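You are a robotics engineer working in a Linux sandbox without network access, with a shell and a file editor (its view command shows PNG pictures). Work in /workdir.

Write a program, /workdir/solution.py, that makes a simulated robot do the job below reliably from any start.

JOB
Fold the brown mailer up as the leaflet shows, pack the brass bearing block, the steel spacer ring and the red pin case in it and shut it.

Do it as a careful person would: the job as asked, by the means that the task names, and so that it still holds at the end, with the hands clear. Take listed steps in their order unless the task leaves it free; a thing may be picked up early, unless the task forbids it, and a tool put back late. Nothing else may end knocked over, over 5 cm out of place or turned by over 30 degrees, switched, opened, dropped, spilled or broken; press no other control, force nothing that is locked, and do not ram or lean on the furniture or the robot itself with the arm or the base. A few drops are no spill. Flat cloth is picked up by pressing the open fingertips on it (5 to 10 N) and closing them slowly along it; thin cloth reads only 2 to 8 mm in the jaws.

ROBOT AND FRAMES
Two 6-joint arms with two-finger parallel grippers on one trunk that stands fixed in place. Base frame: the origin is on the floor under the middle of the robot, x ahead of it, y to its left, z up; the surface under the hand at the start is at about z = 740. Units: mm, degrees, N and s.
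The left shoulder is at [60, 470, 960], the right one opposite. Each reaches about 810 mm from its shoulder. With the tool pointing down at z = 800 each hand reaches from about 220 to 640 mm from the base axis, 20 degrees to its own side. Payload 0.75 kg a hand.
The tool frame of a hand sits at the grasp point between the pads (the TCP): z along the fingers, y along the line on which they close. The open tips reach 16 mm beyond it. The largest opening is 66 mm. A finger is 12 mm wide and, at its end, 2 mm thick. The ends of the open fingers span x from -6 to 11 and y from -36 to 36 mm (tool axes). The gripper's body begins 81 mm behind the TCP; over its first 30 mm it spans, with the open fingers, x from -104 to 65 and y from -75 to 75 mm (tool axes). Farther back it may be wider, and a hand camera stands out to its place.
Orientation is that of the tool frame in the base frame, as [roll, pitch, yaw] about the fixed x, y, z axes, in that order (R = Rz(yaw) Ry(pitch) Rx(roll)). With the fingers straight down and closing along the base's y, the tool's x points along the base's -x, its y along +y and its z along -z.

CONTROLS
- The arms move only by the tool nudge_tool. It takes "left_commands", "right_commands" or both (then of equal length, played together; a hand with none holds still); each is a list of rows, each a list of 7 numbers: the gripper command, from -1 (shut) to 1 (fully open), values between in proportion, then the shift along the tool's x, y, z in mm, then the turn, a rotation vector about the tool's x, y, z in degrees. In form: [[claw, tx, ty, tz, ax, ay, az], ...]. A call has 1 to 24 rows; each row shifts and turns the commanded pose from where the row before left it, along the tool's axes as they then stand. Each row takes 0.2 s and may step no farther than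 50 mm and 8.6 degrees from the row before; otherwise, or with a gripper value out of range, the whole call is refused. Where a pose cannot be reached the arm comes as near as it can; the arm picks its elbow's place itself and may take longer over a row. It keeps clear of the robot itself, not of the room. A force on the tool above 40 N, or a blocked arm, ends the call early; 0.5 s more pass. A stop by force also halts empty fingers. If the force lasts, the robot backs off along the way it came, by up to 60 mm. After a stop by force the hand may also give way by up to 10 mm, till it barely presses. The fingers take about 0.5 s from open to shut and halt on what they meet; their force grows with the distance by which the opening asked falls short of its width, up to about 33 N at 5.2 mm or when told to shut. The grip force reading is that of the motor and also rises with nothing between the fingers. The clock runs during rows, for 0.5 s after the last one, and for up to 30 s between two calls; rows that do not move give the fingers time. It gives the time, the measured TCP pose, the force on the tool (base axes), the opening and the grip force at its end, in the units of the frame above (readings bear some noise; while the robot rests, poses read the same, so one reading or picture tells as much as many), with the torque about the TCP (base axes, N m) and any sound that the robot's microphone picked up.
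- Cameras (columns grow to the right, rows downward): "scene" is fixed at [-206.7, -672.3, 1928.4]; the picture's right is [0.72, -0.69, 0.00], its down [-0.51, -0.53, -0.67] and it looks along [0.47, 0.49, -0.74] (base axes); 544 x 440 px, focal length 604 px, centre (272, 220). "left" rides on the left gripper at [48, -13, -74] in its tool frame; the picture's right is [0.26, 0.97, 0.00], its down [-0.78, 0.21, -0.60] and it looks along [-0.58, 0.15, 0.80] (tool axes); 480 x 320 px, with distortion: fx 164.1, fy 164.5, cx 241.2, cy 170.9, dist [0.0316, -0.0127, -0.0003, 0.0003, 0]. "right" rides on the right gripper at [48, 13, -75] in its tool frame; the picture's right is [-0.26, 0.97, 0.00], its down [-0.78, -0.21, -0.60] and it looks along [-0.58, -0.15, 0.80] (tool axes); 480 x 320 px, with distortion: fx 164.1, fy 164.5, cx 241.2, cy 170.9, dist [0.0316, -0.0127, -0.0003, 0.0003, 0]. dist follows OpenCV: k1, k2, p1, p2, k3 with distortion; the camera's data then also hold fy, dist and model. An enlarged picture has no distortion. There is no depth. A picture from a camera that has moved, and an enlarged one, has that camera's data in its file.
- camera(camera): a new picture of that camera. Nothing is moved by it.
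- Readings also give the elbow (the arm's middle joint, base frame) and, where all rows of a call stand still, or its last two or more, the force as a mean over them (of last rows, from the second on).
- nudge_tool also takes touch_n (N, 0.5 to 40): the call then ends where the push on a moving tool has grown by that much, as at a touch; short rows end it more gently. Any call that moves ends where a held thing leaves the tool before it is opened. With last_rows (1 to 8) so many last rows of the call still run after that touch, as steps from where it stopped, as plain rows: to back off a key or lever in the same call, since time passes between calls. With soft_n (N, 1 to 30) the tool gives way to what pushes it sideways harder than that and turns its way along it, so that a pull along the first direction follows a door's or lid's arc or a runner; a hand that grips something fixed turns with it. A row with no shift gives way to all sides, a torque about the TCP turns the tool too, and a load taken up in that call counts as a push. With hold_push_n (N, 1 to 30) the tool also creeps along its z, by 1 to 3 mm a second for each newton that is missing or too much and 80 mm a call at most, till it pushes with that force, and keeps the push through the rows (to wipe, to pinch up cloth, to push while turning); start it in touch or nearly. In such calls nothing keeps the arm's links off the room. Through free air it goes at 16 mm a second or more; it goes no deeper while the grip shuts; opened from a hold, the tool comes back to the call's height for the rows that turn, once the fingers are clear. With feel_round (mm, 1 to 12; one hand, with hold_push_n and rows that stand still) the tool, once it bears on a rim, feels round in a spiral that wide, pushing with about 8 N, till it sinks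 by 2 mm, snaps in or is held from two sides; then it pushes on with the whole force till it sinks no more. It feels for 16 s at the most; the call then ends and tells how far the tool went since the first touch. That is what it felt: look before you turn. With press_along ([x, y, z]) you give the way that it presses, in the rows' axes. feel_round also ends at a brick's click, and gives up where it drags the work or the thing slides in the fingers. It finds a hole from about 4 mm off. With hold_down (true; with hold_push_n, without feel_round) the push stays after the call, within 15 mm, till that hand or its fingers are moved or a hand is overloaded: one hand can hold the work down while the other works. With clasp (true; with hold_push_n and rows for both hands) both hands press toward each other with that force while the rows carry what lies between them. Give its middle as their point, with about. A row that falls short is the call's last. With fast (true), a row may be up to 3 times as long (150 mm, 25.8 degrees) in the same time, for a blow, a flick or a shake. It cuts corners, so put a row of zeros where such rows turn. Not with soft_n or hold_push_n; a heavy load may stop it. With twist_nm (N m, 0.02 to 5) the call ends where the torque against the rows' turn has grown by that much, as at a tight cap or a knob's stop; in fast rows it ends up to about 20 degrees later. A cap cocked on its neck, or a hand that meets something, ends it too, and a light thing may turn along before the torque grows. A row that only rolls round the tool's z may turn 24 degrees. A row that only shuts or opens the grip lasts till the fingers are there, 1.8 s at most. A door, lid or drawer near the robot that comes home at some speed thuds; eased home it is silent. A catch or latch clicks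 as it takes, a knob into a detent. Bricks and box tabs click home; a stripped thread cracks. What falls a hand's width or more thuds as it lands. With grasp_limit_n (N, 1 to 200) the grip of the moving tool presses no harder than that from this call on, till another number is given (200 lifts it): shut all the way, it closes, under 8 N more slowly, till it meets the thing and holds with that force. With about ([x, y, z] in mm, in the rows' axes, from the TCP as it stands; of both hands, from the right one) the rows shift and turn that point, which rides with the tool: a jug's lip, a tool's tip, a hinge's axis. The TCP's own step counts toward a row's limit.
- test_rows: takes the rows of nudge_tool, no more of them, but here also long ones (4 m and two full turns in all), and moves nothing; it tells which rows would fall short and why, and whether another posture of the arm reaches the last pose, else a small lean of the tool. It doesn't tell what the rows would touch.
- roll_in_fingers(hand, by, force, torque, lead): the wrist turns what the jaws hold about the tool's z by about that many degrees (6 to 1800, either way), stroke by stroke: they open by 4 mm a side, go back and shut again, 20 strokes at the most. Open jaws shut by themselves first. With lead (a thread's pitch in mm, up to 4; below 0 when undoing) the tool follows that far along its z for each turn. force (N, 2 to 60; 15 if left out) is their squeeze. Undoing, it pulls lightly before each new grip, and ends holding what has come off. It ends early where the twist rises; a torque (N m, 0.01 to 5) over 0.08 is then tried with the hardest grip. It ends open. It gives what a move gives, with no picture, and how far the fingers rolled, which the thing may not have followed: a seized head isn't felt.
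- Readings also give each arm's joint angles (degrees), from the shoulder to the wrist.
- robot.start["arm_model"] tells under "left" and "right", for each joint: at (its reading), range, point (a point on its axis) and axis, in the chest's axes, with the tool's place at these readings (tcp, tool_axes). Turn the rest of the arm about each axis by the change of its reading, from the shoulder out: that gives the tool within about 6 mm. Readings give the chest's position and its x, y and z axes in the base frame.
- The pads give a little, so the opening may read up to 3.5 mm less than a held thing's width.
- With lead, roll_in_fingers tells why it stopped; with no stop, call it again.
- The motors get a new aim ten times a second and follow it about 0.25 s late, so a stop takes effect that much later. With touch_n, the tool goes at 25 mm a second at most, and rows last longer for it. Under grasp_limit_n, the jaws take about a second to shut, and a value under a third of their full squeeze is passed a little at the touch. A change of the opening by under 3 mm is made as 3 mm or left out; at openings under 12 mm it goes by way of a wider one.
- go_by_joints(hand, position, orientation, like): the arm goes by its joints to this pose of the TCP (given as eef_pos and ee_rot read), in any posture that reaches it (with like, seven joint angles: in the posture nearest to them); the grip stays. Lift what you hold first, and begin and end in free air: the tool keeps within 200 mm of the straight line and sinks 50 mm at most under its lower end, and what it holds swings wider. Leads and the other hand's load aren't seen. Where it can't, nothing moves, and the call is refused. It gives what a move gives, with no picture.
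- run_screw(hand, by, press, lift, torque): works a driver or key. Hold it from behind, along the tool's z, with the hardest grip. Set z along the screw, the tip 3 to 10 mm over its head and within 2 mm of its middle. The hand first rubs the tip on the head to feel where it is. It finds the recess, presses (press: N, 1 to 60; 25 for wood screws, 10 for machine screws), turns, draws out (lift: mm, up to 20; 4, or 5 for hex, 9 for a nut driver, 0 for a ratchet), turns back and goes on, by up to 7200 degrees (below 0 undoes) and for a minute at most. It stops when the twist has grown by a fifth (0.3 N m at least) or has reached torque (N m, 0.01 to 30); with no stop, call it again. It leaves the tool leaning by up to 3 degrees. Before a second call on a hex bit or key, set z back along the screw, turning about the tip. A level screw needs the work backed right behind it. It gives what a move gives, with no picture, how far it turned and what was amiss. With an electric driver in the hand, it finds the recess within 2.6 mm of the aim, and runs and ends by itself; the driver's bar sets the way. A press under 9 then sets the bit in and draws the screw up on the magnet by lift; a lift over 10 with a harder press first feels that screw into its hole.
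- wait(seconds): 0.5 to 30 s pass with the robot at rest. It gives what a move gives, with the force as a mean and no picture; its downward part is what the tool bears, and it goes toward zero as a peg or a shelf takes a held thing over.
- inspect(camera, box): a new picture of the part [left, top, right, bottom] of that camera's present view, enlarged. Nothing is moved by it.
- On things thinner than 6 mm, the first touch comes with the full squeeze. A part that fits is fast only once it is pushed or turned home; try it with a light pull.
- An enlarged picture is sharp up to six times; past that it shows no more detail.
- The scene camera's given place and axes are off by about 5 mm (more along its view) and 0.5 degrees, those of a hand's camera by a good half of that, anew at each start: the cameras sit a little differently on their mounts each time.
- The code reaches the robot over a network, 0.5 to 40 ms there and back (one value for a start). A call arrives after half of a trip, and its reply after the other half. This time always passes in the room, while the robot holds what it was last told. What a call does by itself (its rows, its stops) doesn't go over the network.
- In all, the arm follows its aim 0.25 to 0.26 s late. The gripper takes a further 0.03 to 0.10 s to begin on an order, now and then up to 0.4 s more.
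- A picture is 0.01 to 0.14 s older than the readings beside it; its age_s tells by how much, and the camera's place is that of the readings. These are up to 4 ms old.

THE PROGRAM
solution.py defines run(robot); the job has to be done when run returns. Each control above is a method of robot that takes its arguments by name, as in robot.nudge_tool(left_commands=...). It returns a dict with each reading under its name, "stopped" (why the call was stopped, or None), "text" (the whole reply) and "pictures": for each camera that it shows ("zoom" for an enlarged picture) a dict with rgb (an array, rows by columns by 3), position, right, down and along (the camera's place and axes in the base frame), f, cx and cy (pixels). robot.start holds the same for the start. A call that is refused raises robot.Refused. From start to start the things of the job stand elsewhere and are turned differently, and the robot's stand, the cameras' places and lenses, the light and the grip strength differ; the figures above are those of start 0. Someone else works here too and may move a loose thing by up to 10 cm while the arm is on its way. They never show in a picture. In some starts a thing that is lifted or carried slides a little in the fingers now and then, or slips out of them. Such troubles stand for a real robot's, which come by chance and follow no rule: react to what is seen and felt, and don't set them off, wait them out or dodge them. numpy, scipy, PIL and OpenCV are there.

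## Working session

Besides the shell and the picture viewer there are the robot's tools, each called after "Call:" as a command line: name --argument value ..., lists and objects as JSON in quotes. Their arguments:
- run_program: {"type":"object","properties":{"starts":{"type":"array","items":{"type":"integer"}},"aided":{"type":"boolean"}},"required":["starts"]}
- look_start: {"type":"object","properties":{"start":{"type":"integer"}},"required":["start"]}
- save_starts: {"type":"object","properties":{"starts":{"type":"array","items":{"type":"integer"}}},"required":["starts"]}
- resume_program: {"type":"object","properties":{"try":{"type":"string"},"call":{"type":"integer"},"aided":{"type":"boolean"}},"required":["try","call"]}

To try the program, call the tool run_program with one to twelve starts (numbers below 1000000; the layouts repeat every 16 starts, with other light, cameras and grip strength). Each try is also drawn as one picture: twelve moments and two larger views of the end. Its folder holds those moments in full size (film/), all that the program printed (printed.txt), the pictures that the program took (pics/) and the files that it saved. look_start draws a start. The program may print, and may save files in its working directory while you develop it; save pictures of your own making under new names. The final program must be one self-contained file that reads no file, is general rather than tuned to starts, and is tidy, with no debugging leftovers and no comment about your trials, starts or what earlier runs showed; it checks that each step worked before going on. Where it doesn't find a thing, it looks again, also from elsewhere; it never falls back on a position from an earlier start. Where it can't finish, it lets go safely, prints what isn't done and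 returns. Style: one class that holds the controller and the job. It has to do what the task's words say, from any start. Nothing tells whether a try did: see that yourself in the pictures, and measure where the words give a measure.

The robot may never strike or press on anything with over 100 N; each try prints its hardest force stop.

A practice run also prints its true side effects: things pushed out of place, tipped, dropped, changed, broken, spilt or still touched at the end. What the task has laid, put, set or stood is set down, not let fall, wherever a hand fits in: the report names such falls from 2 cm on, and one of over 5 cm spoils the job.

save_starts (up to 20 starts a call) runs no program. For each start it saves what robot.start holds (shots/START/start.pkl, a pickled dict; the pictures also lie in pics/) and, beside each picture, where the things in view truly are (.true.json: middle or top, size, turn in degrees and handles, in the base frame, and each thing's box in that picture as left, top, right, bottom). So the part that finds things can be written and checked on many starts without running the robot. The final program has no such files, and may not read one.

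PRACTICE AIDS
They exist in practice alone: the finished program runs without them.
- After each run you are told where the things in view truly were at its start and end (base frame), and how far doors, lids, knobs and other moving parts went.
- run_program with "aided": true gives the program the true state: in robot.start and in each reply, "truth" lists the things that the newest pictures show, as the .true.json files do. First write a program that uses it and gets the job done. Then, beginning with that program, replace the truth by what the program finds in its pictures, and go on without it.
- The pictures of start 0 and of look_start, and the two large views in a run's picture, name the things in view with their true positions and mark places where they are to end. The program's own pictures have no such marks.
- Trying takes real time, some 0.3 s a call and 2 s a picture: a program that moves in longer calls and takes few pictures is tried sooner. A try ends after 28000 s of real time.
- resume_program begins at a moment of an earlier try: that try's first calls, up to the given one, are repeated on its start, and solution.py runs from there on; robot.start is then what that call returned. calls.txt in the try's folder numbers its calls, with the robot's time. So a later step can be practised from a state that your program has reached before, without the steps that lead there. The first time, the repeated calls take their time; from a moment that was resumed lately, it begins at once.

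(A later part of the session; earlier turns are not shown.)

```bash
cd /workdir && for s in 7 1 2 5 6 8 9 13; do echo == $s; awk '/MARK 5/{f=1} f{print} /TROUBLE|MARK 6/{if(f)exit}' runs/056_start$s/log.txt | grep -E "broken| 148 |fit.* F " | cut -c1-190; done
```

```text
== 7
177 fit 0.04 x 466(-1) y -23(+0) yaw -14(+1) F 6(-6)
179 broken    l[-100  20  38] e[-6.5 -1.7 -3.6] f[-1 0 4] g66 r[-27 -80  1] e[1.9 -1.7 -0.6] f[-2 -4 19] g0 box(4,-0,-2) F24 B75
189 fit 0.03 x 475(+2) y -25(-0) yaw -16(+1) F 14(-7)
191 148       l[6 16 54] e[-2.4 -5.6 6.4] f[-16 10  7] g66 r[25 -94  1] e[1.1 -1.5 -0.5] f[-2 -3 23] g0 box(7,2,-5) F137 lfe-3 rfe-3
200 fit 9.00 x 475(+58~10) y -25(+242~12) yaw -16(-65~3) F 80(-1~8) B 78(+2~4)
212 fit 9.00 x 570(+209~9) y -412(+78~9) yaw -81(-96~2) F 80(-0~8) B 91(+22~3) lid 6(+6~5) lw 8(-1~8)
== 1
209 fit 0.04 x 465(-1) y -23(+2) yaw -14(+1) F 12(-0)
211 broken    l[-98 21 37] e[-4.2 -0.9 -4.4] f[0 -1 2] g66 r[-27 -76  2] e[-0.5 2.7 -0.4] f[-3 -4 19] g0 box(5,-2,-3) F20 B75
221 fit 0.07 x 473(-1) y -22(+2) yaw -16(-0) F 17(-0)
223 148       l[7 16 51] e[-1.7 -5.6 3.4] f[-13  8  7] g66 r[25 -94  3] e[0.5 1.5 0.1] f[-2 -2 20] g0 box(14,-0,-6) F134 B73
232 fit 0.02 x 485(-2) y -23(+3) yaw -22(+0) F 80(-0) B 73(-0)
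== 2
193 fit 0.05 x 465(+4) y -22(+3) yaw -13(+1) F 11(-0)
195 broken    l[-98 19 38] e[-4.3 -3.1 -3.3] f[0 -1 4] g66 r[-24 -81  4] e[3.4 -2.1 -0.3] f[-2 -4 21] g0 box(-2,-3,-2) F23 B75
205 fit 0.06 x 471(+4) y -22(+2) yaw -15(+1) F 19(-0)
207 148       l[7 16 52] e[-1.7 -5.8 4.5] f[-13  9  5] g66 r[28 -94  4] e[2.2 0.5 -0.8] f[0 1 21] g0 box(12,-1,-8) F131
216 fit 0.03 x 485(+3) y -23(+3) yaw -23(-0) F 82(+3) B 73(-1)
== 5
201 fit 0.07 x 463(+4) y -27(+1) yaw -13(+0) F 8(-2)
203 broken    l[-96 23 38] e[-2.5 0.7 -3.6] f[1 -1 1] g66 r[-30 -73  3] e[1.3 0.9 -0.3] f[-1 1 18] g0 box(0,-3,-1) F22 B75
213 fit 0.08 x 469(+4) y -29(+0) yaw -14(+0) F 17(-2)
215 148       l[7 18 54] e[-1.6 -4.  6.3] f[-16 11  8] g66 r[27 -92  3] e[3. 1.2 0.5] f[2 3 20] g0 box(1,-1,-2) F138 lfe-6 rfe-6
224 fit 0.03 x 471(+2) y -29(+1) yaw -16(-0) F 86(+3) B 73(-1)
== 6
196 fit 0.03 x 460(+2) y -21(-2) yaw -12(+1) F 8(-3)
198 broken    l[-101  19  39] e[-7.2 -3.1 -2.1] f[0 -2 3] g66 r[-28 -81  4] e[0.3 -0.3 -0.2] f[1 -1 19] g0 box(-2,2,-1) F21 B76
208 fit 0.04 x 464(+3) y -23(-3) yaw -14(+0) F 14(-4)
210 148       l[4 16 53] e[-4.1 -6.1 5.9] f[-14 10  8] g66 r[24 -92  4] e[-0.5 1.1 0.2] f[0 1 20] g0 box(4,3,-3) F137 lfe-3 rfe-3
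219 fit 0.03 x 469(-0) y -23(-2) yaw -18(-1) F 84(+2) B 74(-1)
== 8
170 fit 0.05 x 465(+5) y -21(+3) yaw -13(+1) F 9(-2)
172 broken    l[-100  20  37] e[-6. -1.9 -4.2] f[0 -2 3] g66 r[-27 -77  5] e[0.9 1.6 0.3] f[0 -2 20] g0 box(-2,-4,-1) F21 B75
182 fit 0.05 x 471(+7) y -22(+3) yaw -15(+0) F 16(-3)
184 148       l[5 17 50] e[-3.7 -5.4 2.5] f[-15  9  6] g66 r[28 -93  6] e[3.5 0.3 0. ] f[3 2 20] g0 box(6,-3,-6) F135
193 fit 0.01 x 481(+4) y -22(+4) yaw -21(-0) F 82(+1) B 73(-1)
== 9
243 fit 0.01 x 466(+8) y -21(+2) yaw -12(+1) F 12(-2)
245 broken    l[-97 19 38] e[-3.5 -2.8 -3.3] f[-1 0 2] g66 r[-29 -79  3] e[-1.3 0.6 -0.6] f[-3 -1 21] g0 box(-6,-3,-1) F24 B75
254 fit 0.02 x 473(+10) y -22(+1) yaw -13(+1) F 17(-4)
256 148       l[4 17 52] e[-4.7 -4.9 4.5] f[-17 12  8] g66 r[24 -94  3] e[1.5 0.2 -2.2] f[2 2 20] g0 box(-4,-3,-3) F139 lfe-7 rfe-7
265 fit 0.01 x 474(+6) y -23(+1) yaw -17(+0) F 87(+4) B 75(+1)
== 13
198 fit 0.05 x 465(+2) y -21(-1) yaw -13(-0) F 11(-0)
200 broken    l[-98 22 38] e[-4.2 -0.1 -2.8] f[-1 0 3] g66 r[-30 -78  4] e[0.2 1.9 0.3] f[-1 0 18] g0 box(-0,0,-1) F22 B75
210 fit 0.05 x 471(+3) y -23(-1) yaw -15(-0) F 19(-1)
212 148       l[5 16 52] e[-3.4 -5.6 4.7] f[-15  8  7] g66 r[28 -92  4] e[2.1 0. -0.6] f[-2 -2 22] g0 box(5,3,-4) F135 rfe-1
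221 fit 0.02 x 478(+2) y -22(+0) yaw -19(-0) F 83(+2) B 73(-1)
```

```bash
cd /workdir && for s in 5 9 6; do echo == $s; awk '/MARK 18/{f=1} f{print} /TROUBLE|MARK 19/{if(f)exit}' runs/056_start$s/log.txt | cut -c1-170; done; awk '/MARK 8/{f=1} f{print}' runs/056_start1/log.txt | grep -E "TROUB|all|shear|heard|fit.*lO" | cut -c1-190; ls -la st
```

```text
== 5
MARK 18 627 t 939.0
637 hold      r[-67 -97 77] e[-0.8 4.1 0.3] f[2 4 11] g0 box(-1,-0,-0) B91 lid42
639 tuck      l[-23 12 131] e[-3.3 -2.5 1.8] f[-1 -3 6] g60 r[-66 -97 77] e[-0.1 3.5 0.3] f[2 5 10] g0 box(-1,-0,-0) lid46 tk108
642 fit 0.00 x 448(+2) y 8(-0) yaw -3(-0)
644 tuck      l[-41 14 107] e[-1.4 -1.5 4. ] f[-1 0 6] g46 r[-67 -97 77] e[-0.4 3.5 0.2] f[3 4 11] g0 box(-2,0,0) lid62
648 90        l[-62 13 67] e[0.4 -2.4 5.2] f[1 0 7] g66 box(-2,-1,0) lid85 tk59
650 press     l[-63 13 63] e[-0.5 -2.3 2.9] f[0 2 10] g66 box(-2,-1,0) F91 lid87 tk52
658 fit 0.13 x 445(-1) y 8(+1) yaw -3(+0) lid 67(+4)
Could not shut the lid: the lid panel stands at 67 degrees
TROUBLE 19 @ ['shut_lid:1359', 'require:747']
== 9
MARK 18 639 t 969.3
650 hold      r[-66 -102  76] e[0.2 -1. -0.3] f[-1 -1 13] g0 box(-5,-1,-0) B91 lid42
652 tuck      l[-22 14 130] e[-3. -1.1 0.5] f[-2 2 5] g60 r[-66 -102  76] e[0.2 -1. -0.3] f[0 -2 13] g0 box(-5,-1,-0) lid48 tk109
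655 fit 0.00 x 447(+6) y 11(+2) yaw 0(+0)
657 tuck      l[-42 14 105] e[-1.9 -1.4 2. ] f[0 -1 5] g45 r[-67 -102  76] e[-0.2 -0.4 -0.2] f[-1 -1 12] g0 box(-6,-2,-0) lid63
661 90        l[-63 14 66] e[-0.2 -1.3 4.4] f[-2 0 6] g66 box(-6,-2,-0) lid85 tk58
663 press     l[-63 13 64] e[-0.6 -1.7 3.8] f[1 1 13] g66 box(-6,-2,-0) tk54
671 fit 0.07 x 444(+3) y 10(+1) yaw 0(+0) lid 51(-12~2)
Could not shut the lid: the lid panel stands at 51 degrees
TROUBLE 19 @ ['shut_lid:1359', 'require:747']
== 6
MARK 18 590 t 897.0
600 hold      r[-70 -97 76] e[-4.4 3.8 -0.6] f[-2 -1 9] g0 box(1,3,1) lid42
602 tuck      l[-22 12 130] e[-2.2 -2.5 0.1] f[0 -1 4] g60 r[-70 -97 76] e[-4.2 3.6 -0.8] f[-2 0 11] g0 box(1,3,1) lid49 tk110
605 fit 0.00 x 454(-0) y 4(-3) yaw -3(-1)
607 tuck      l[-41 12 107] e[-1.8 -2.8 3.7] f[-1 -1 6] g46 r[-69 -98 76] e[-3.  3.4 -0.4] f[-1 0 11] g0 box(0,3,1) lid63 tk107
611 90        l[-60 15 65] e[2.8 0.1 2.9] f[1 -1 4] g66 box(0,3,1) F89 lid87 tk93
613 press     l[-62 15 59] e[0.5 0.4 -1.4] f[3 -2 9] g66 box(0,3,1) lid91 tk89
621 fit 0.00 x 451(-3) y 5(-2) yaw -3(-1) lid 89(-2)
MARK 19 622 t 942.2
326 fit 0.02 x 458(-2) y -4(+2) yaw -2(+0) lO 48(+1) lT 3(+1)
351 sheared   l[-11 103 30] e[-0.7 -9.5 3. ] f[-6 9 10] g17 box(3,-6,1) lT78 lI102
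355 sheared   l[-13 103 28] e[-3.4 -9.6 0.6] f[-9 11 8] g18 box(1,-6,2) lT77 lI103
359 sheared   l[-16 104 25] e[-5.9 -9. -2. ] f[-8 9 8] g18 box(-2,-6,2) lT76 lI104
363 sheared   l[-17 104 25] e[-6.6 -9. -2.3] f[-9 11 8] g18 box(-3,-5,3) lw8 lT74 lI106
Could not fold the left side wall: the left tabs did not click home
TROUBLE 9 @ ['fold_side:1084', 'close_side:1058']
364 all       l[-17 104 25] e[-6.6 -9. -2.3] f[-9 11 8] g18 r[63 -77 151] e[-1.  3.3 1.7] f[2 0 4] g2 box(-3,-5,3) F84 B90 lfe90 lbe90 lw8 lO90 lT74 lI106 rfe79 rbe78
   NOTE 391 heard click, click
414 sheared   l[-15 104 26] e[-5. -9.3 -1. ] f[-10 11  9] g18 box(2,-5,2) 
418 sheared   l[-16 104 24] e[-5.9 -9.2 -2.6] f[-8 11 8] g18 box(2,-5,2) 
422 sheared   l[-16 104 24] e[-6.4 -8.8 -2.7] f[-9 12 7] g18 box(1,-5,2) 
426 sheared   l[-16 104 24] e[-6.2 -8.7 -3. ] f[-9 11 8] g18 box(1,-5,3) tilt2 
Could not fold the left side wall: the left tabs did not click home
TROUBLE 9 @ ['fold_side:1084', 'close_side:1058']
427 all       l[-16 104 24] e[-6.2 -8.7 -3. ] f[-9 11 8] g18 r[65 -81 149] e[1.5 -0.8 0.5] f[3 0 3] g2 box(1,-5,3) tilt2 F91 B91 lfe90 lbe90 lw8 lO90 lT91 lI89 rfe74 rbe77
478 sheared   l[-15 103 26] e[-5.2 -9.8 -1.1] f[-9 11 8] g18 box(1,-6,1) 
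482 sheared   l[-17 103 23] e[-6.7 -10.1 -3.5] f[-7 11 8] g18 box(0,-7,1) 
486 sheared   l[-18 103 23] e[-7.8 -10.1 -4.4] f[-8 11 8] g18 box(-1,-7,2) 
490 sheared   l[-17 103 22] e[-7. -9.5 -4.8] f[-9 12 8] g18 box(-1,-6,2) 
Could not fold the left side wall: the left tabs did not click home
TROUBLE 9 @ ['fold_side:1084', 'close_side:1058']
491 all       l[-17 103 22] e[-7. -9.5 -4.8] f[-9 12 8] g18 r[63 -81 148] e[-0.5 -1. -0.6] f[3 0 4] g2 box(-1,-6,2) F91 B91 lfe90 lbe90 lw8 lO90 lT91 lI89 rfe64 rbe77
Not done: fold the left side wall, fold the right side wall, seat the side walls, pack the steel spacer ring, pack the red pin case, pack the brass bearing block, bend the tuck, bend the lef
501 all       box(2,-4,0) F91 B91 lfe90 lbe90 lw8 lO90 lT90 lI89 rfe64 rbe77
total 10096
drwxr-xr-x  2 agent agent   4096 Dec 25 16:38 .
drwxr-xr-x 12 agent agent   4096 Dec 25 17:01 ..
-rw-r--r--  1 agent agent 793714 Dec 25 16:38 1.pkl
-rw-r--r--  1 agent agent 793714 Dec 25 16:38 2.pkl
-rw-r--r--  1 agent agent 793714 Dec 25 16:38 3.pkl
-rw-r--r--  1 agent agent 793800 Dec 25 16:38 4.pkl
-rw-r--r--  1 agent agent 794071 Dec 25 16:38 5.pkl
-rw-r--r--  1 agent agent 793446 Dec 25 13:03 B.pkl
-rw-r--r--  1 agent agent 793530 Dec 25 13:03 D.pkl
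-rw-r--r--  1 agent agent 793577 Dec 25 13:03 E.pkl
-rw-r--r--  1 agent agent 793651 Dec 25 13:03 F.pkl
-rw-r--r--  1 agent agent 793963 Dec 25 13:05 G.pkl
-rw-r--r--  1 agent agent 793858 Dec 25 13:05 H.pkl
-rw-r--r--  1 agent agent 793834 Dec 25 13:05 I.pkl
-rw-r--r--  1 agent agent 793936 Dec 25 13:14 K.pkl
```

```bash
cd /workdir && ls && wc -l src/*.py
```

```text
an1.py
an10.py
an11.py
an12.py
an2.pkl
an2.py
an3.py
an4.py
an5.py
an6.py
an7.py
an8.py
an9.py
build.py
clr.py
cmd92.py
dev
ed.py
geo.py
ik.py
kin.py
last.sh
pics
rect.py
rs.py
rs2.py
runs
sheet.py
shots
sim.py
sm.sh
solution.py
src
src_ok1
src_ok2
src_ok3
st
start0
t.py
t1.py
t2.py
t_cal.py
  172 src/a_head.py
  193 src/b_arm.py
  308 src/c_see.py
  431 src/d_job.py
  151 src/e_pack.py
  104 src/f_lid.py
   61 src/g_work.py
  105 src/wrap.py
 1525 total
```

```bash
cd /workdir && cat src/a_head.py src/b_arm.py
```

```text
"""Fold a roll-end mailer, pack three parts in it and shut it, with two soft arms."""
import itertools
import re

import cv2
import numpy as np
from scipy.ndimage import map_coordinates
from scipy.optimize import least_squares
from scipy.spatial.transform import Rotation

TABLE = 740.0
CARD = 2.9
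HANDS = ("left", "right")
SIDE = {"left": 1, "right": -1}
OTHER = {"left": "right", "right": "left"}
X, Y, Z = np.eye(3)

RING, BLOCK, CASE = "steel spacer ring", "brass bearing block", "red pin case"
ITEMS = {RING: (50, 50, 16), BLOCK: (70, 34, 16), CASE: (92, 18, 18)}
PLACES = {RING: (-22, 7), CASE: (5, 54), BLOCK: (5, -45)}  # on the mailer's floor
LEAN = 16  # of the hand, away from the lid, when it packs an item
ATTEMPTS = 3  # at each step
HOVER = 55  # height from which a hand looks at an item

# Arm. Poses are those of the middle of the shut fingertips, which lies at TIP in the tool frame.
TIP = np.array([2.5, 0.0, 16.0])
JOINTS = [0, 1, 3, 4, 5, 6]
STIFFNESS = np.array([60, 200, 220, 30, 50, 10])  # N m per radian
SAG = np.array([0, 0.16, 0.21, 0.58, 0.41, 0.3]) / 100  # degrees per mm of the hand's lever
ELBOW_SAG = 0.19 / 100
FRICTION = np.array([0.29, 0.37, 0.25, 0.25, 0.2, 0.38])  # degrees
LOAD_FRICTION = np.array([0, 0.37, 0.51, 0.17, 0, 0])  # share of the sag
# Outline (x, |y|) of the open fingertips for the finger far from and near to the hand's camera.
FINGER_ENDS = ([(-9.0, 37.7), (-2.7, 33.3), (7.6, 33.3), (5.7, 41.5)],
               [(-9.0, 35.5), (-2.5, 33.2), (7.8, 33.7), (5.0, 41.5)])


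def make_panels():
    """The blank in the mailer's frame (x to the lid, y to the left): parent, hinge point, axis, outline."""
    def strip(x0, x1, y0, y1):
        return [(x0, y0), (x1, y0), (x1, y1), (x0, y1)]

    ear = [(69.5, 105), (69.5, 164), (73, 167.3), (122, 167.3), (135, 142), (137, 105)]
    wing = [(142, 97.3), (144, 112), (152, 127), (168, 144), (196, 161), (240, 161), (262, 97.3)]
    tuck = [(268.8, 92.5), (318, 92.5), (331, 87), (336, 74)]
    panels = {"floor": (None, None, None, strip(-66.5, 66.5, -108.3, 108.3)),
              "front": ("floor", -66.5 * X, Y, strip(-139.8, -66.5, -105.5, 105.5)),
              "back": ("floor", 66.5 * X, -Y, strip(66.5, 139.8, -105.5, 105.5)),
              "lid": ("back", 139.8 * X, -Y, strip(139.8, 268.8, -97.5, 97.5)),
              "tuck": ("lid", 268.8 * X, -Y, tuck + [(x, -y) for x, y in tuck[::-1]])}
    for hand, s in SIDE.items():
        for name, parent, hinge, outline in (
                ("front ear", "front", 104.8, [(-x, y) for x, y in ear]),
                ("back ear", "back", 104.8, ear),
                ("wing", "lid", 97.3, wing),
                ("outer", "floor", 108.3, strip(-68, 68, 108.3, 181.3)),
                ("top", hand + " outer", 181.3, strip(-64, 64, 181.3, 188.1)),
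                ("inner", hand + " top", 188.1, [(-64, 188.1), (64, 188.1), (61, 260), (-61, 260)])):
            panels[f"{hand} {name}"] = (parent, s * hinge * Y, s * X, [(x, s * y) for x, y in outline])
    return panels


PANELS = make_panels()
HINGES = list(PANELS)[1:]
PLACE = ("x", "y", "yaw")


def sin(degrees):
    return np.sin(np.radians(degrees))


def cos(degrees):
    return np.cos(np.radians(degrees))


def unit(v):
    return np.asarray(v, float) / np.linalg.norm(v, axis=-1, keepdims=True)


def way(azimuth, elevation, side=1):
    """A direction, with the azimuth counted from x toward one side."""
    return np.array([cos(elevation) * cos(azimuth), side * cos(elevation) * sin(azimuth), sin(elevation)])


def frame(rotation=np.eye(3), origin=(0, 0, 0)):
    pose = np.eye(4)
    pose[:3, :3], pose[:3, 3] = rotation, origin
    return pose


def rotation(vector):
    """Matrix of a rotation vector in degrees."""
    return cv2.Rodrigues(np.radians(np.asarray(vector, float)))[0]


def rotation_vector(matrix):
    return Rotation.from_matrix(matrix[:3, :3]).as_rotvec(degrees=True)


def turn(axis, degrees, point=np.zeros(3)):
    """The motion that turns about an axis through a point."""
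    matrix = rotation(np.multiply(axis, degrees))
    return frame(matrix, point - matrix @ point)


def nudge(six):
    return frame(rotation(six[3:]), six[:3])


def carry(pose, points):
    return np.asarray(points, float) @ pose[:3, :3].T + pose[:3, 3]


def blend(a, b, share):
    return frame(a[:3, :3] @ rotation(share * rotation_vector(a[:3, :3].T @ b[:3, :3])),
                 a[:3, 3] + share * (b[:3, 3] - a[:3, 3]))


def folded(panel, *angles):
    """The motion that a panel of the flat blank undergoes when the hinges up to it are bent by these angles."""
    if not angles:
        return np.eye(4)
    parent, point, axis, _ = PANELS[panel]
    return folded(parent, *angles[:-1]) @ turn(axis, angles[-1], point + CARD / 2 * Z)


def along_outline(corners, spacing, closed=True):
    """Points spread along a polygon in the plane z = 0, and its direction at each."""
    corners = np.c_[np.array(corners, float), np.zeros(len(corners))]
    points, ways = [], []
    for a, b in list(zip(corners, np.roll(corners, -1, 0)))[:None if closed else -1]:
        count = max(1, round(np.linalg.norm(b - a) / spacing))
        points += [a + (b - a) * k / count for k in range(count)]
        ways += [unit(b - a)] * count
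    return np.array(points), np.array(ways)


class Trouble(Exception):
    """A step did not work."""


class Packer:
    def __init__(self, robot):
        self.robot = robot
        self.now = robot.start
        chest = frame(np.array(self.now["chest axes"]).T, self.now["chest position"])
        self.arm = {}
        for hand in HANDS:
            model = self.now["arm_model"][hand]
            tool = frame(Rotation.from_matrix(np.array(model["tool_axes"]).T).as_matrix(), model["tcp"])
            self.arm[hand] = {"zero": np.array(model["at"])[JOINTS], "range": np.array(model["range"])[JOINTS],
                              "points": carry(chest, np.array(model["point"])[JOINTS]), "tool": chest @ tool,
                              "axes": unit(np.array(model["axis"])[JOINTS]) @ chest[:3, :3].T}
        self.offset = {hand: np.zeros(6) for hand in HANDS}  # true less read joint angles
        self.tip = {hand: TIP.copy() for hand in HANDS}
        self.mount = {camera: np.zeros(6) for camera in HANDS + ("scene",)}  # errors of the cameras' places
        self.overview = robot.start["pictures"]["scene"]
        self.clicks = 0
        self.adrift = set()  # hands whose commanded pose is in doubt after a stop
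        self.load = None  # the item being carried
        self.items = {}  # x, y and yaw of each
        self.cast = dict.fromkeys(self.mount, np.array([4.3, 4.45, 4.6]))  # the table's colour in each camera, as logarithms
        self.grip = {hand: self.now[hand + "_grip_width"] for hand in HANDS}
        self.goal, self.aim, self.sent, self.play, self.trim, self.push, self.strain = ({} for _ in range(7))
        for hand in HANDS:
            self.accept(hand)
        self.shape = dict.fromkeys([*PLACE, *HINGES], 0.0)
        rims = [along_outline(panel[3], 6) for panel in PANELS.values()]
        self.rim = np.vstack([points for points, _ in rims])
        self.rim_way = np.vstack([ways for _, ways in rims])
        self.rim_panel = np.concatenate([np.full(len(points), k) for k, (points, _) in enumerate(rims)])

    # ------------------------------------------------------------------ arms

    def chain(self, hand, angles):
        """The tool's frame and the joints' axes and points at these joint angles."""
        arm, pose, axes, points = self.arm[hand], np.eye(4), [], []
        for axis, point, angle in zip(arm["axes"], arm["points"], angles - arm["zero"]):
            axes.append(pose[:3, :3] @ axis)
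            points.append(carry(pose, point))
            pose = pose @ turn(axis, angle, point)
        return pose @ arm["tool"], np.array(axes), np.array(points)

    def solve(self, hand, pose, angles):
        """True joint angles near the given ones that put the fingertips at a pose, and the miss in mm."""
        for _ in range(40):
            tool, axes, points = self.chain(hand, angles)
            tip = carry(tool, self.tip[hand])
            miss = np.r_[pose[:3, 3] - tip, 3 * rotation_vector(pose[:3, :3] @ tool[:3, :3].T)]
            if np.linalg.norm(miss) < 0.05:
                break
            slopes = np.r_[np.radians(np.cross(axes, tip - points)).T, 3 * axes.T]
            damping = 0.01 + 0.1 * min(30, np.linalg.norm(miss))
            step = np.linalg.solve(slopes.T @ slopes + damping * np.eye(6), slopes.T @ miss)
            angles = np.clip(angles + step * min(1, 15 / np.abs(step).max()), *self.arm[hand]["range"].T)
        return angles, np.linalg.norm(miss)

    def read_angles(self, hand):
        return np.array(self.now[hand + "_joint angles"])[JOINTS]

    def where(self, hand):
        """The fingertips' measured pose."""
        return self.chain(hand, self.read_angles(hand) + self.offset[hand])[0] @ frame(origin=self.tip[hand])

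    def accept(self, hand):
        """Take the pose where the hand has come to rest as its command."""
        self.goal[hand] = self.read_angles(hand) + self.offset[hand]
        self.aim[hand] = self.where(hand)
        self.sent[hand] = self.chain(hand, self.read_angles(hand))[0]
        self.play[hand], self.trim[hand], self.strain[hand] = np.zeros((3, 6))
        self.push[hand] = np.zeros(3)

    def command(self, hand, angles, push=np.zeros(3)):
        """Joint angles to ask for, so that the soft arm reaches these and exerts a force there."""
        tool, axes, points = self.chain(hand, angles)
        strain = np.degrees(np.cross(axes, carry(tool, self.tip[hand]) - points) @ push / 1000 / STIFFNESS)
        step = angles + strain - self.goal[hand] - self.strain[hand]
        self.goal[hand], self.strain[hand], self.push[hand] = angles, strain, push
        self.play[hand] = np.clip(self.play[hand] + step / 0.25, -1, 1)
        self.trim[hand] *= np.exp(-np.abs(step) / 12)
        sag = SAG * (axes * np.cross(Z, carry(tool, -110 * Z) - points)).sum(1)
        sag[1] += ELBOW_SAG * axes[1] @ np.cross(Z, points[2] - points[1])
        drag = (FRICTION + LOAD_FRICTION * np.abs(sag)) * self.play[hand]
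        return angles + strain - self.offset[hand] - sag + drag + self.trim[hand]

    def call(self, control, **arguments):
        reply = getattr(self.robot, control)(**arguments)
        if "left_eef_pos" in reply:
            self.now = reply
        self.clicks += str(reply.get("heard")).count("click")
        return reply

    def posture(self, hand, pose):
        """The joint angles with the least twisted wrist that give a pose."""
        heading = np.degrees(np.arctan2(abs(pose[1, 3] - self.arm[hand]["points"][0, 1]), pose[0, 3]))
        found = [self.solve(hand, pose, np.array([heading, 20, 100, twist, 55, roll]))
                 for twist in (0, 70) for roll in (-110, 0, 110)]
        found = [angles for angles, miss in found if miss < 1]
        if not found:
            raise Trouble(f"the {hand} arm does not reach {pose[:3, 3].round()}")
        return min(found, key=lambda q: abs(q[3]) + 0.3 * abs(q[5]) + 500 * (q[4] < 0))

    def travel(self, poses, grips=None, **options):
        """Go straight through free air, turning the hands the way round that their joints allow."""
        paths = {}
        for hand, pose in poses.items():
            start, end = self.goal[hand], self.posture(hand, pose)
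            paths[hand] = [frame(self.chain(hand, start + share * (end - start))[0][:3, :3], blend(self.aim[hand], pose, share)[:3, 3])
                           for share in (1 / 3, 2 / 3)] + [pose]
        self.move(paths, grips, mm=42, degrees=7.8, **options)

    def swing(self, hand, pose):
        """Go through free air by the joints."""
        angles = self.posture(hand, pose)
        asked = self.command(hand, angles)
        self.aim[hand], self.sent[hand] = pose, self.chain(hand, asked)[0]
        self.adrift.discard(hand)
        reply = self.call("go_by_joints", hand=hand, position=self.sent[hand][:3, 3].tolist(),
                          orientation=Rotation.from_matrix(self.sent[hand][:3, :3]).as_euler("xyz", True).tolist(),
                          like=np.insert(asked, 2, 0).tolist())
        if reply["stopped"]:
            self.accept(hand)
            self.adrift.add(hand)
            raise Trouble(f"the {hand} arm was stopped: {reply['stopped']}")

    def move(self, paths, grips=None, pushes=None, mm=32, degrees=6.5, rest=0, **options):
        """Lead the fingertips straight through poses, given by hand, at so many mm and degrees a row.

        grips gives the opening in mm (one, or one for each pose), pushes the force at each pose
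        (mailer's axes, else none), and rest a number of still rows at the end.
        """
        grips = grips or {}
        self.grip.update({hand: grip for hand, grip in grips.items() if np.isscalar(grip)})
        paths = {hand: np.reshape(path, (-1, 4, 4)) for hand, path in ({hand: self.aim[hand] for hand in grips} | paths).items()}
        legs = max(map(len, paths.values()))
        loads = {hand: np.c_[np.broadcast_to((pushes or {}).get(hand, 0), (legs, 3)) @ self.box[:3, :3].T,
                             np.broadcast_to(grips.get(hand, self.grip[hand]), legs)] for hand in paths}
        steps = [{hand: (self.aim[hand], np.r_[self.push[hand], self.grip[hand]]) for hand in paths}]
        for leg in range(legs):
            ends = {hand: (*steps[-1][hand], path[min(leg, len(path) - 1)], loads[hand][leg]) for hand, path in paths.items()}
            count = 1 + int(max(max(np.linalg.norm((b - a)[:3, 3]) / mm, np.linalg.norm((g - f)[:3]) / 4,
                                    np.linalg.norm(rotation_vector(a[:3, :3].T @ b[:3, :3])) / degrees)
                                for a, f, b, g in ends.values()) - 1e-6)
            steps += [{hand: (blend(a, b, share), f + share * (g - f)) for hand, (a, f, b, g) in ends.items()}
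                      for share in np.linspace(0, 1, count + 1)[1:]]
        steps, stumbles = steps[1:] + steps[-1:] * rest, 0
        while steps:
            rows, owners = {hand: [] for hand in paths}, []
            for k, step in enumerate(steps):
                if len(owners) > 21:
                    break
                for hand, part in self.rows_for(step).items():
                    rows[hand] += part
                owners += [k] * len(part)
            for first in range(0, len(owners), 24):
                reply = self.call("nudge_tool", **{h + "_commands": rows[h][first:first + 24] for h in rows}, **options)
                stop = reply["stopped"] or next((reply[key] for key in reply if "out of reach" in key), None)
                if stop:
                    break
            if stop:
                for hand in rows:
                    self.accept(hand)
                self.adrift.update(rows)
                row, stumbles = re.search(r"row (\d+)", stop), stumbles + 1
                if stumbles > 2 or self.load or not row or not re.search("held thing|take that pose", stop):
                    raise Trouble(f"a move was stopped: {stop}")
            steps = steps[owners[first + int(row[1]) - 1] if stop else owners[-1] + 1:]

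    def rows_for(self, step):
        """The rows that bring each hand to a pose, with a force and an opening."""
        targets, rows = {}, {hand: [] for hand in step}
        for hand, (self.aim[hand], (*push, self.grip[hand])) in step.items():
            angles, miss = self.solve(hand, self.aim[hand], self.goal[hand])
            self.note_miss(hand, miss)
            targets[hand] = self.chain(hand, self.command(hand, angles, np.array(push)))[0]
        shifts = [np.linalg.inv(self.sent[hand]) @ targets[hand] for hand in step]
        parts = 1 + int(max(max(np.linalg.norm(s[:3, 3]) / 49, np.linalg.norm(rotation_vector(s)) / 8.5) for s in shifts))
        for hand, target in targets.items():
            for part in range(parts, 0, -1):
                pose = blend(self.sent[hand], target, 1 / part)
                shift = np.linalg.inv(self.sent[hand]) @ pose
                self.sent[hand] = pose
                claw = float(np.clip(self.grip[hand] / 33 - 1, -1, 1))
                rows[hand].append([claw, *shift[:3, 3].tolist(), *rotation_vector(shift).tolist()])
        return rows

    def note_miss(self, hand, miss):
        pass

    def settle(self, *hands, within=1.0):
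        """In free air, work off what the hands still lag behind their aims."""
        for _ in range(3):
            late = [h for h in hands if np.linalg.norm((self.where(h) - self.aim[h])[:3, 3]) > within]
            if not late:
                return
            for hand in late:
                lag = self.goal[hand] - self.offset[hand] - self.read_angles(hand)
                lag[np.abs(lag) < 0.07] = 0
                self.trim[hand] += np.where(lag * self.play[hand] > 0, np.clip(lag, -1.5, 1.5), 0.4 * lag)
                self.play[hand] = np.where(lag != 0, np.sign(lag), self.play[hand])
            self.move({hand: self.aim[hand] for hand in late})

    def shifted(self, hand, way):
        """The hand's aim, shifted along the mailer's axes."""
        return frame(origin=self.box[:3, :3] @ np.asarray(way, float)) @ self.aim[hand]

    def pose(self, hand, point, azimuth, elevation, roll, within=None):
        """A fingertip pose in the mailer's frame (or within another), with y counted toward the hand's own side.

        Azimuth and elevation point from the fingertips to the wrist. At roll 0 the hand's camera is
        underneath, at 90 it is on the side toward which the azimuth grows.
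        """
        s = SIDE[hand]
        z = -way(azimuth, elevation, s)
        x = cos(roll) * way(azimuth, elevation - 90, s) + sin(roll) * way(azimuth + 90, 0, s)
        return (self.box if within is None else within) @ frame(np.c_[x, np.cross(z, x), z], np.multiply(point, (1, s, 1)))

    @property
    def box(self):
        return self.base_of(self.shape)

    @staticmethod
    def base_of(shape):
        return frame(rotation(shape["yaw"] * Z), (shape["x"], shape["y"], TABLE))
```

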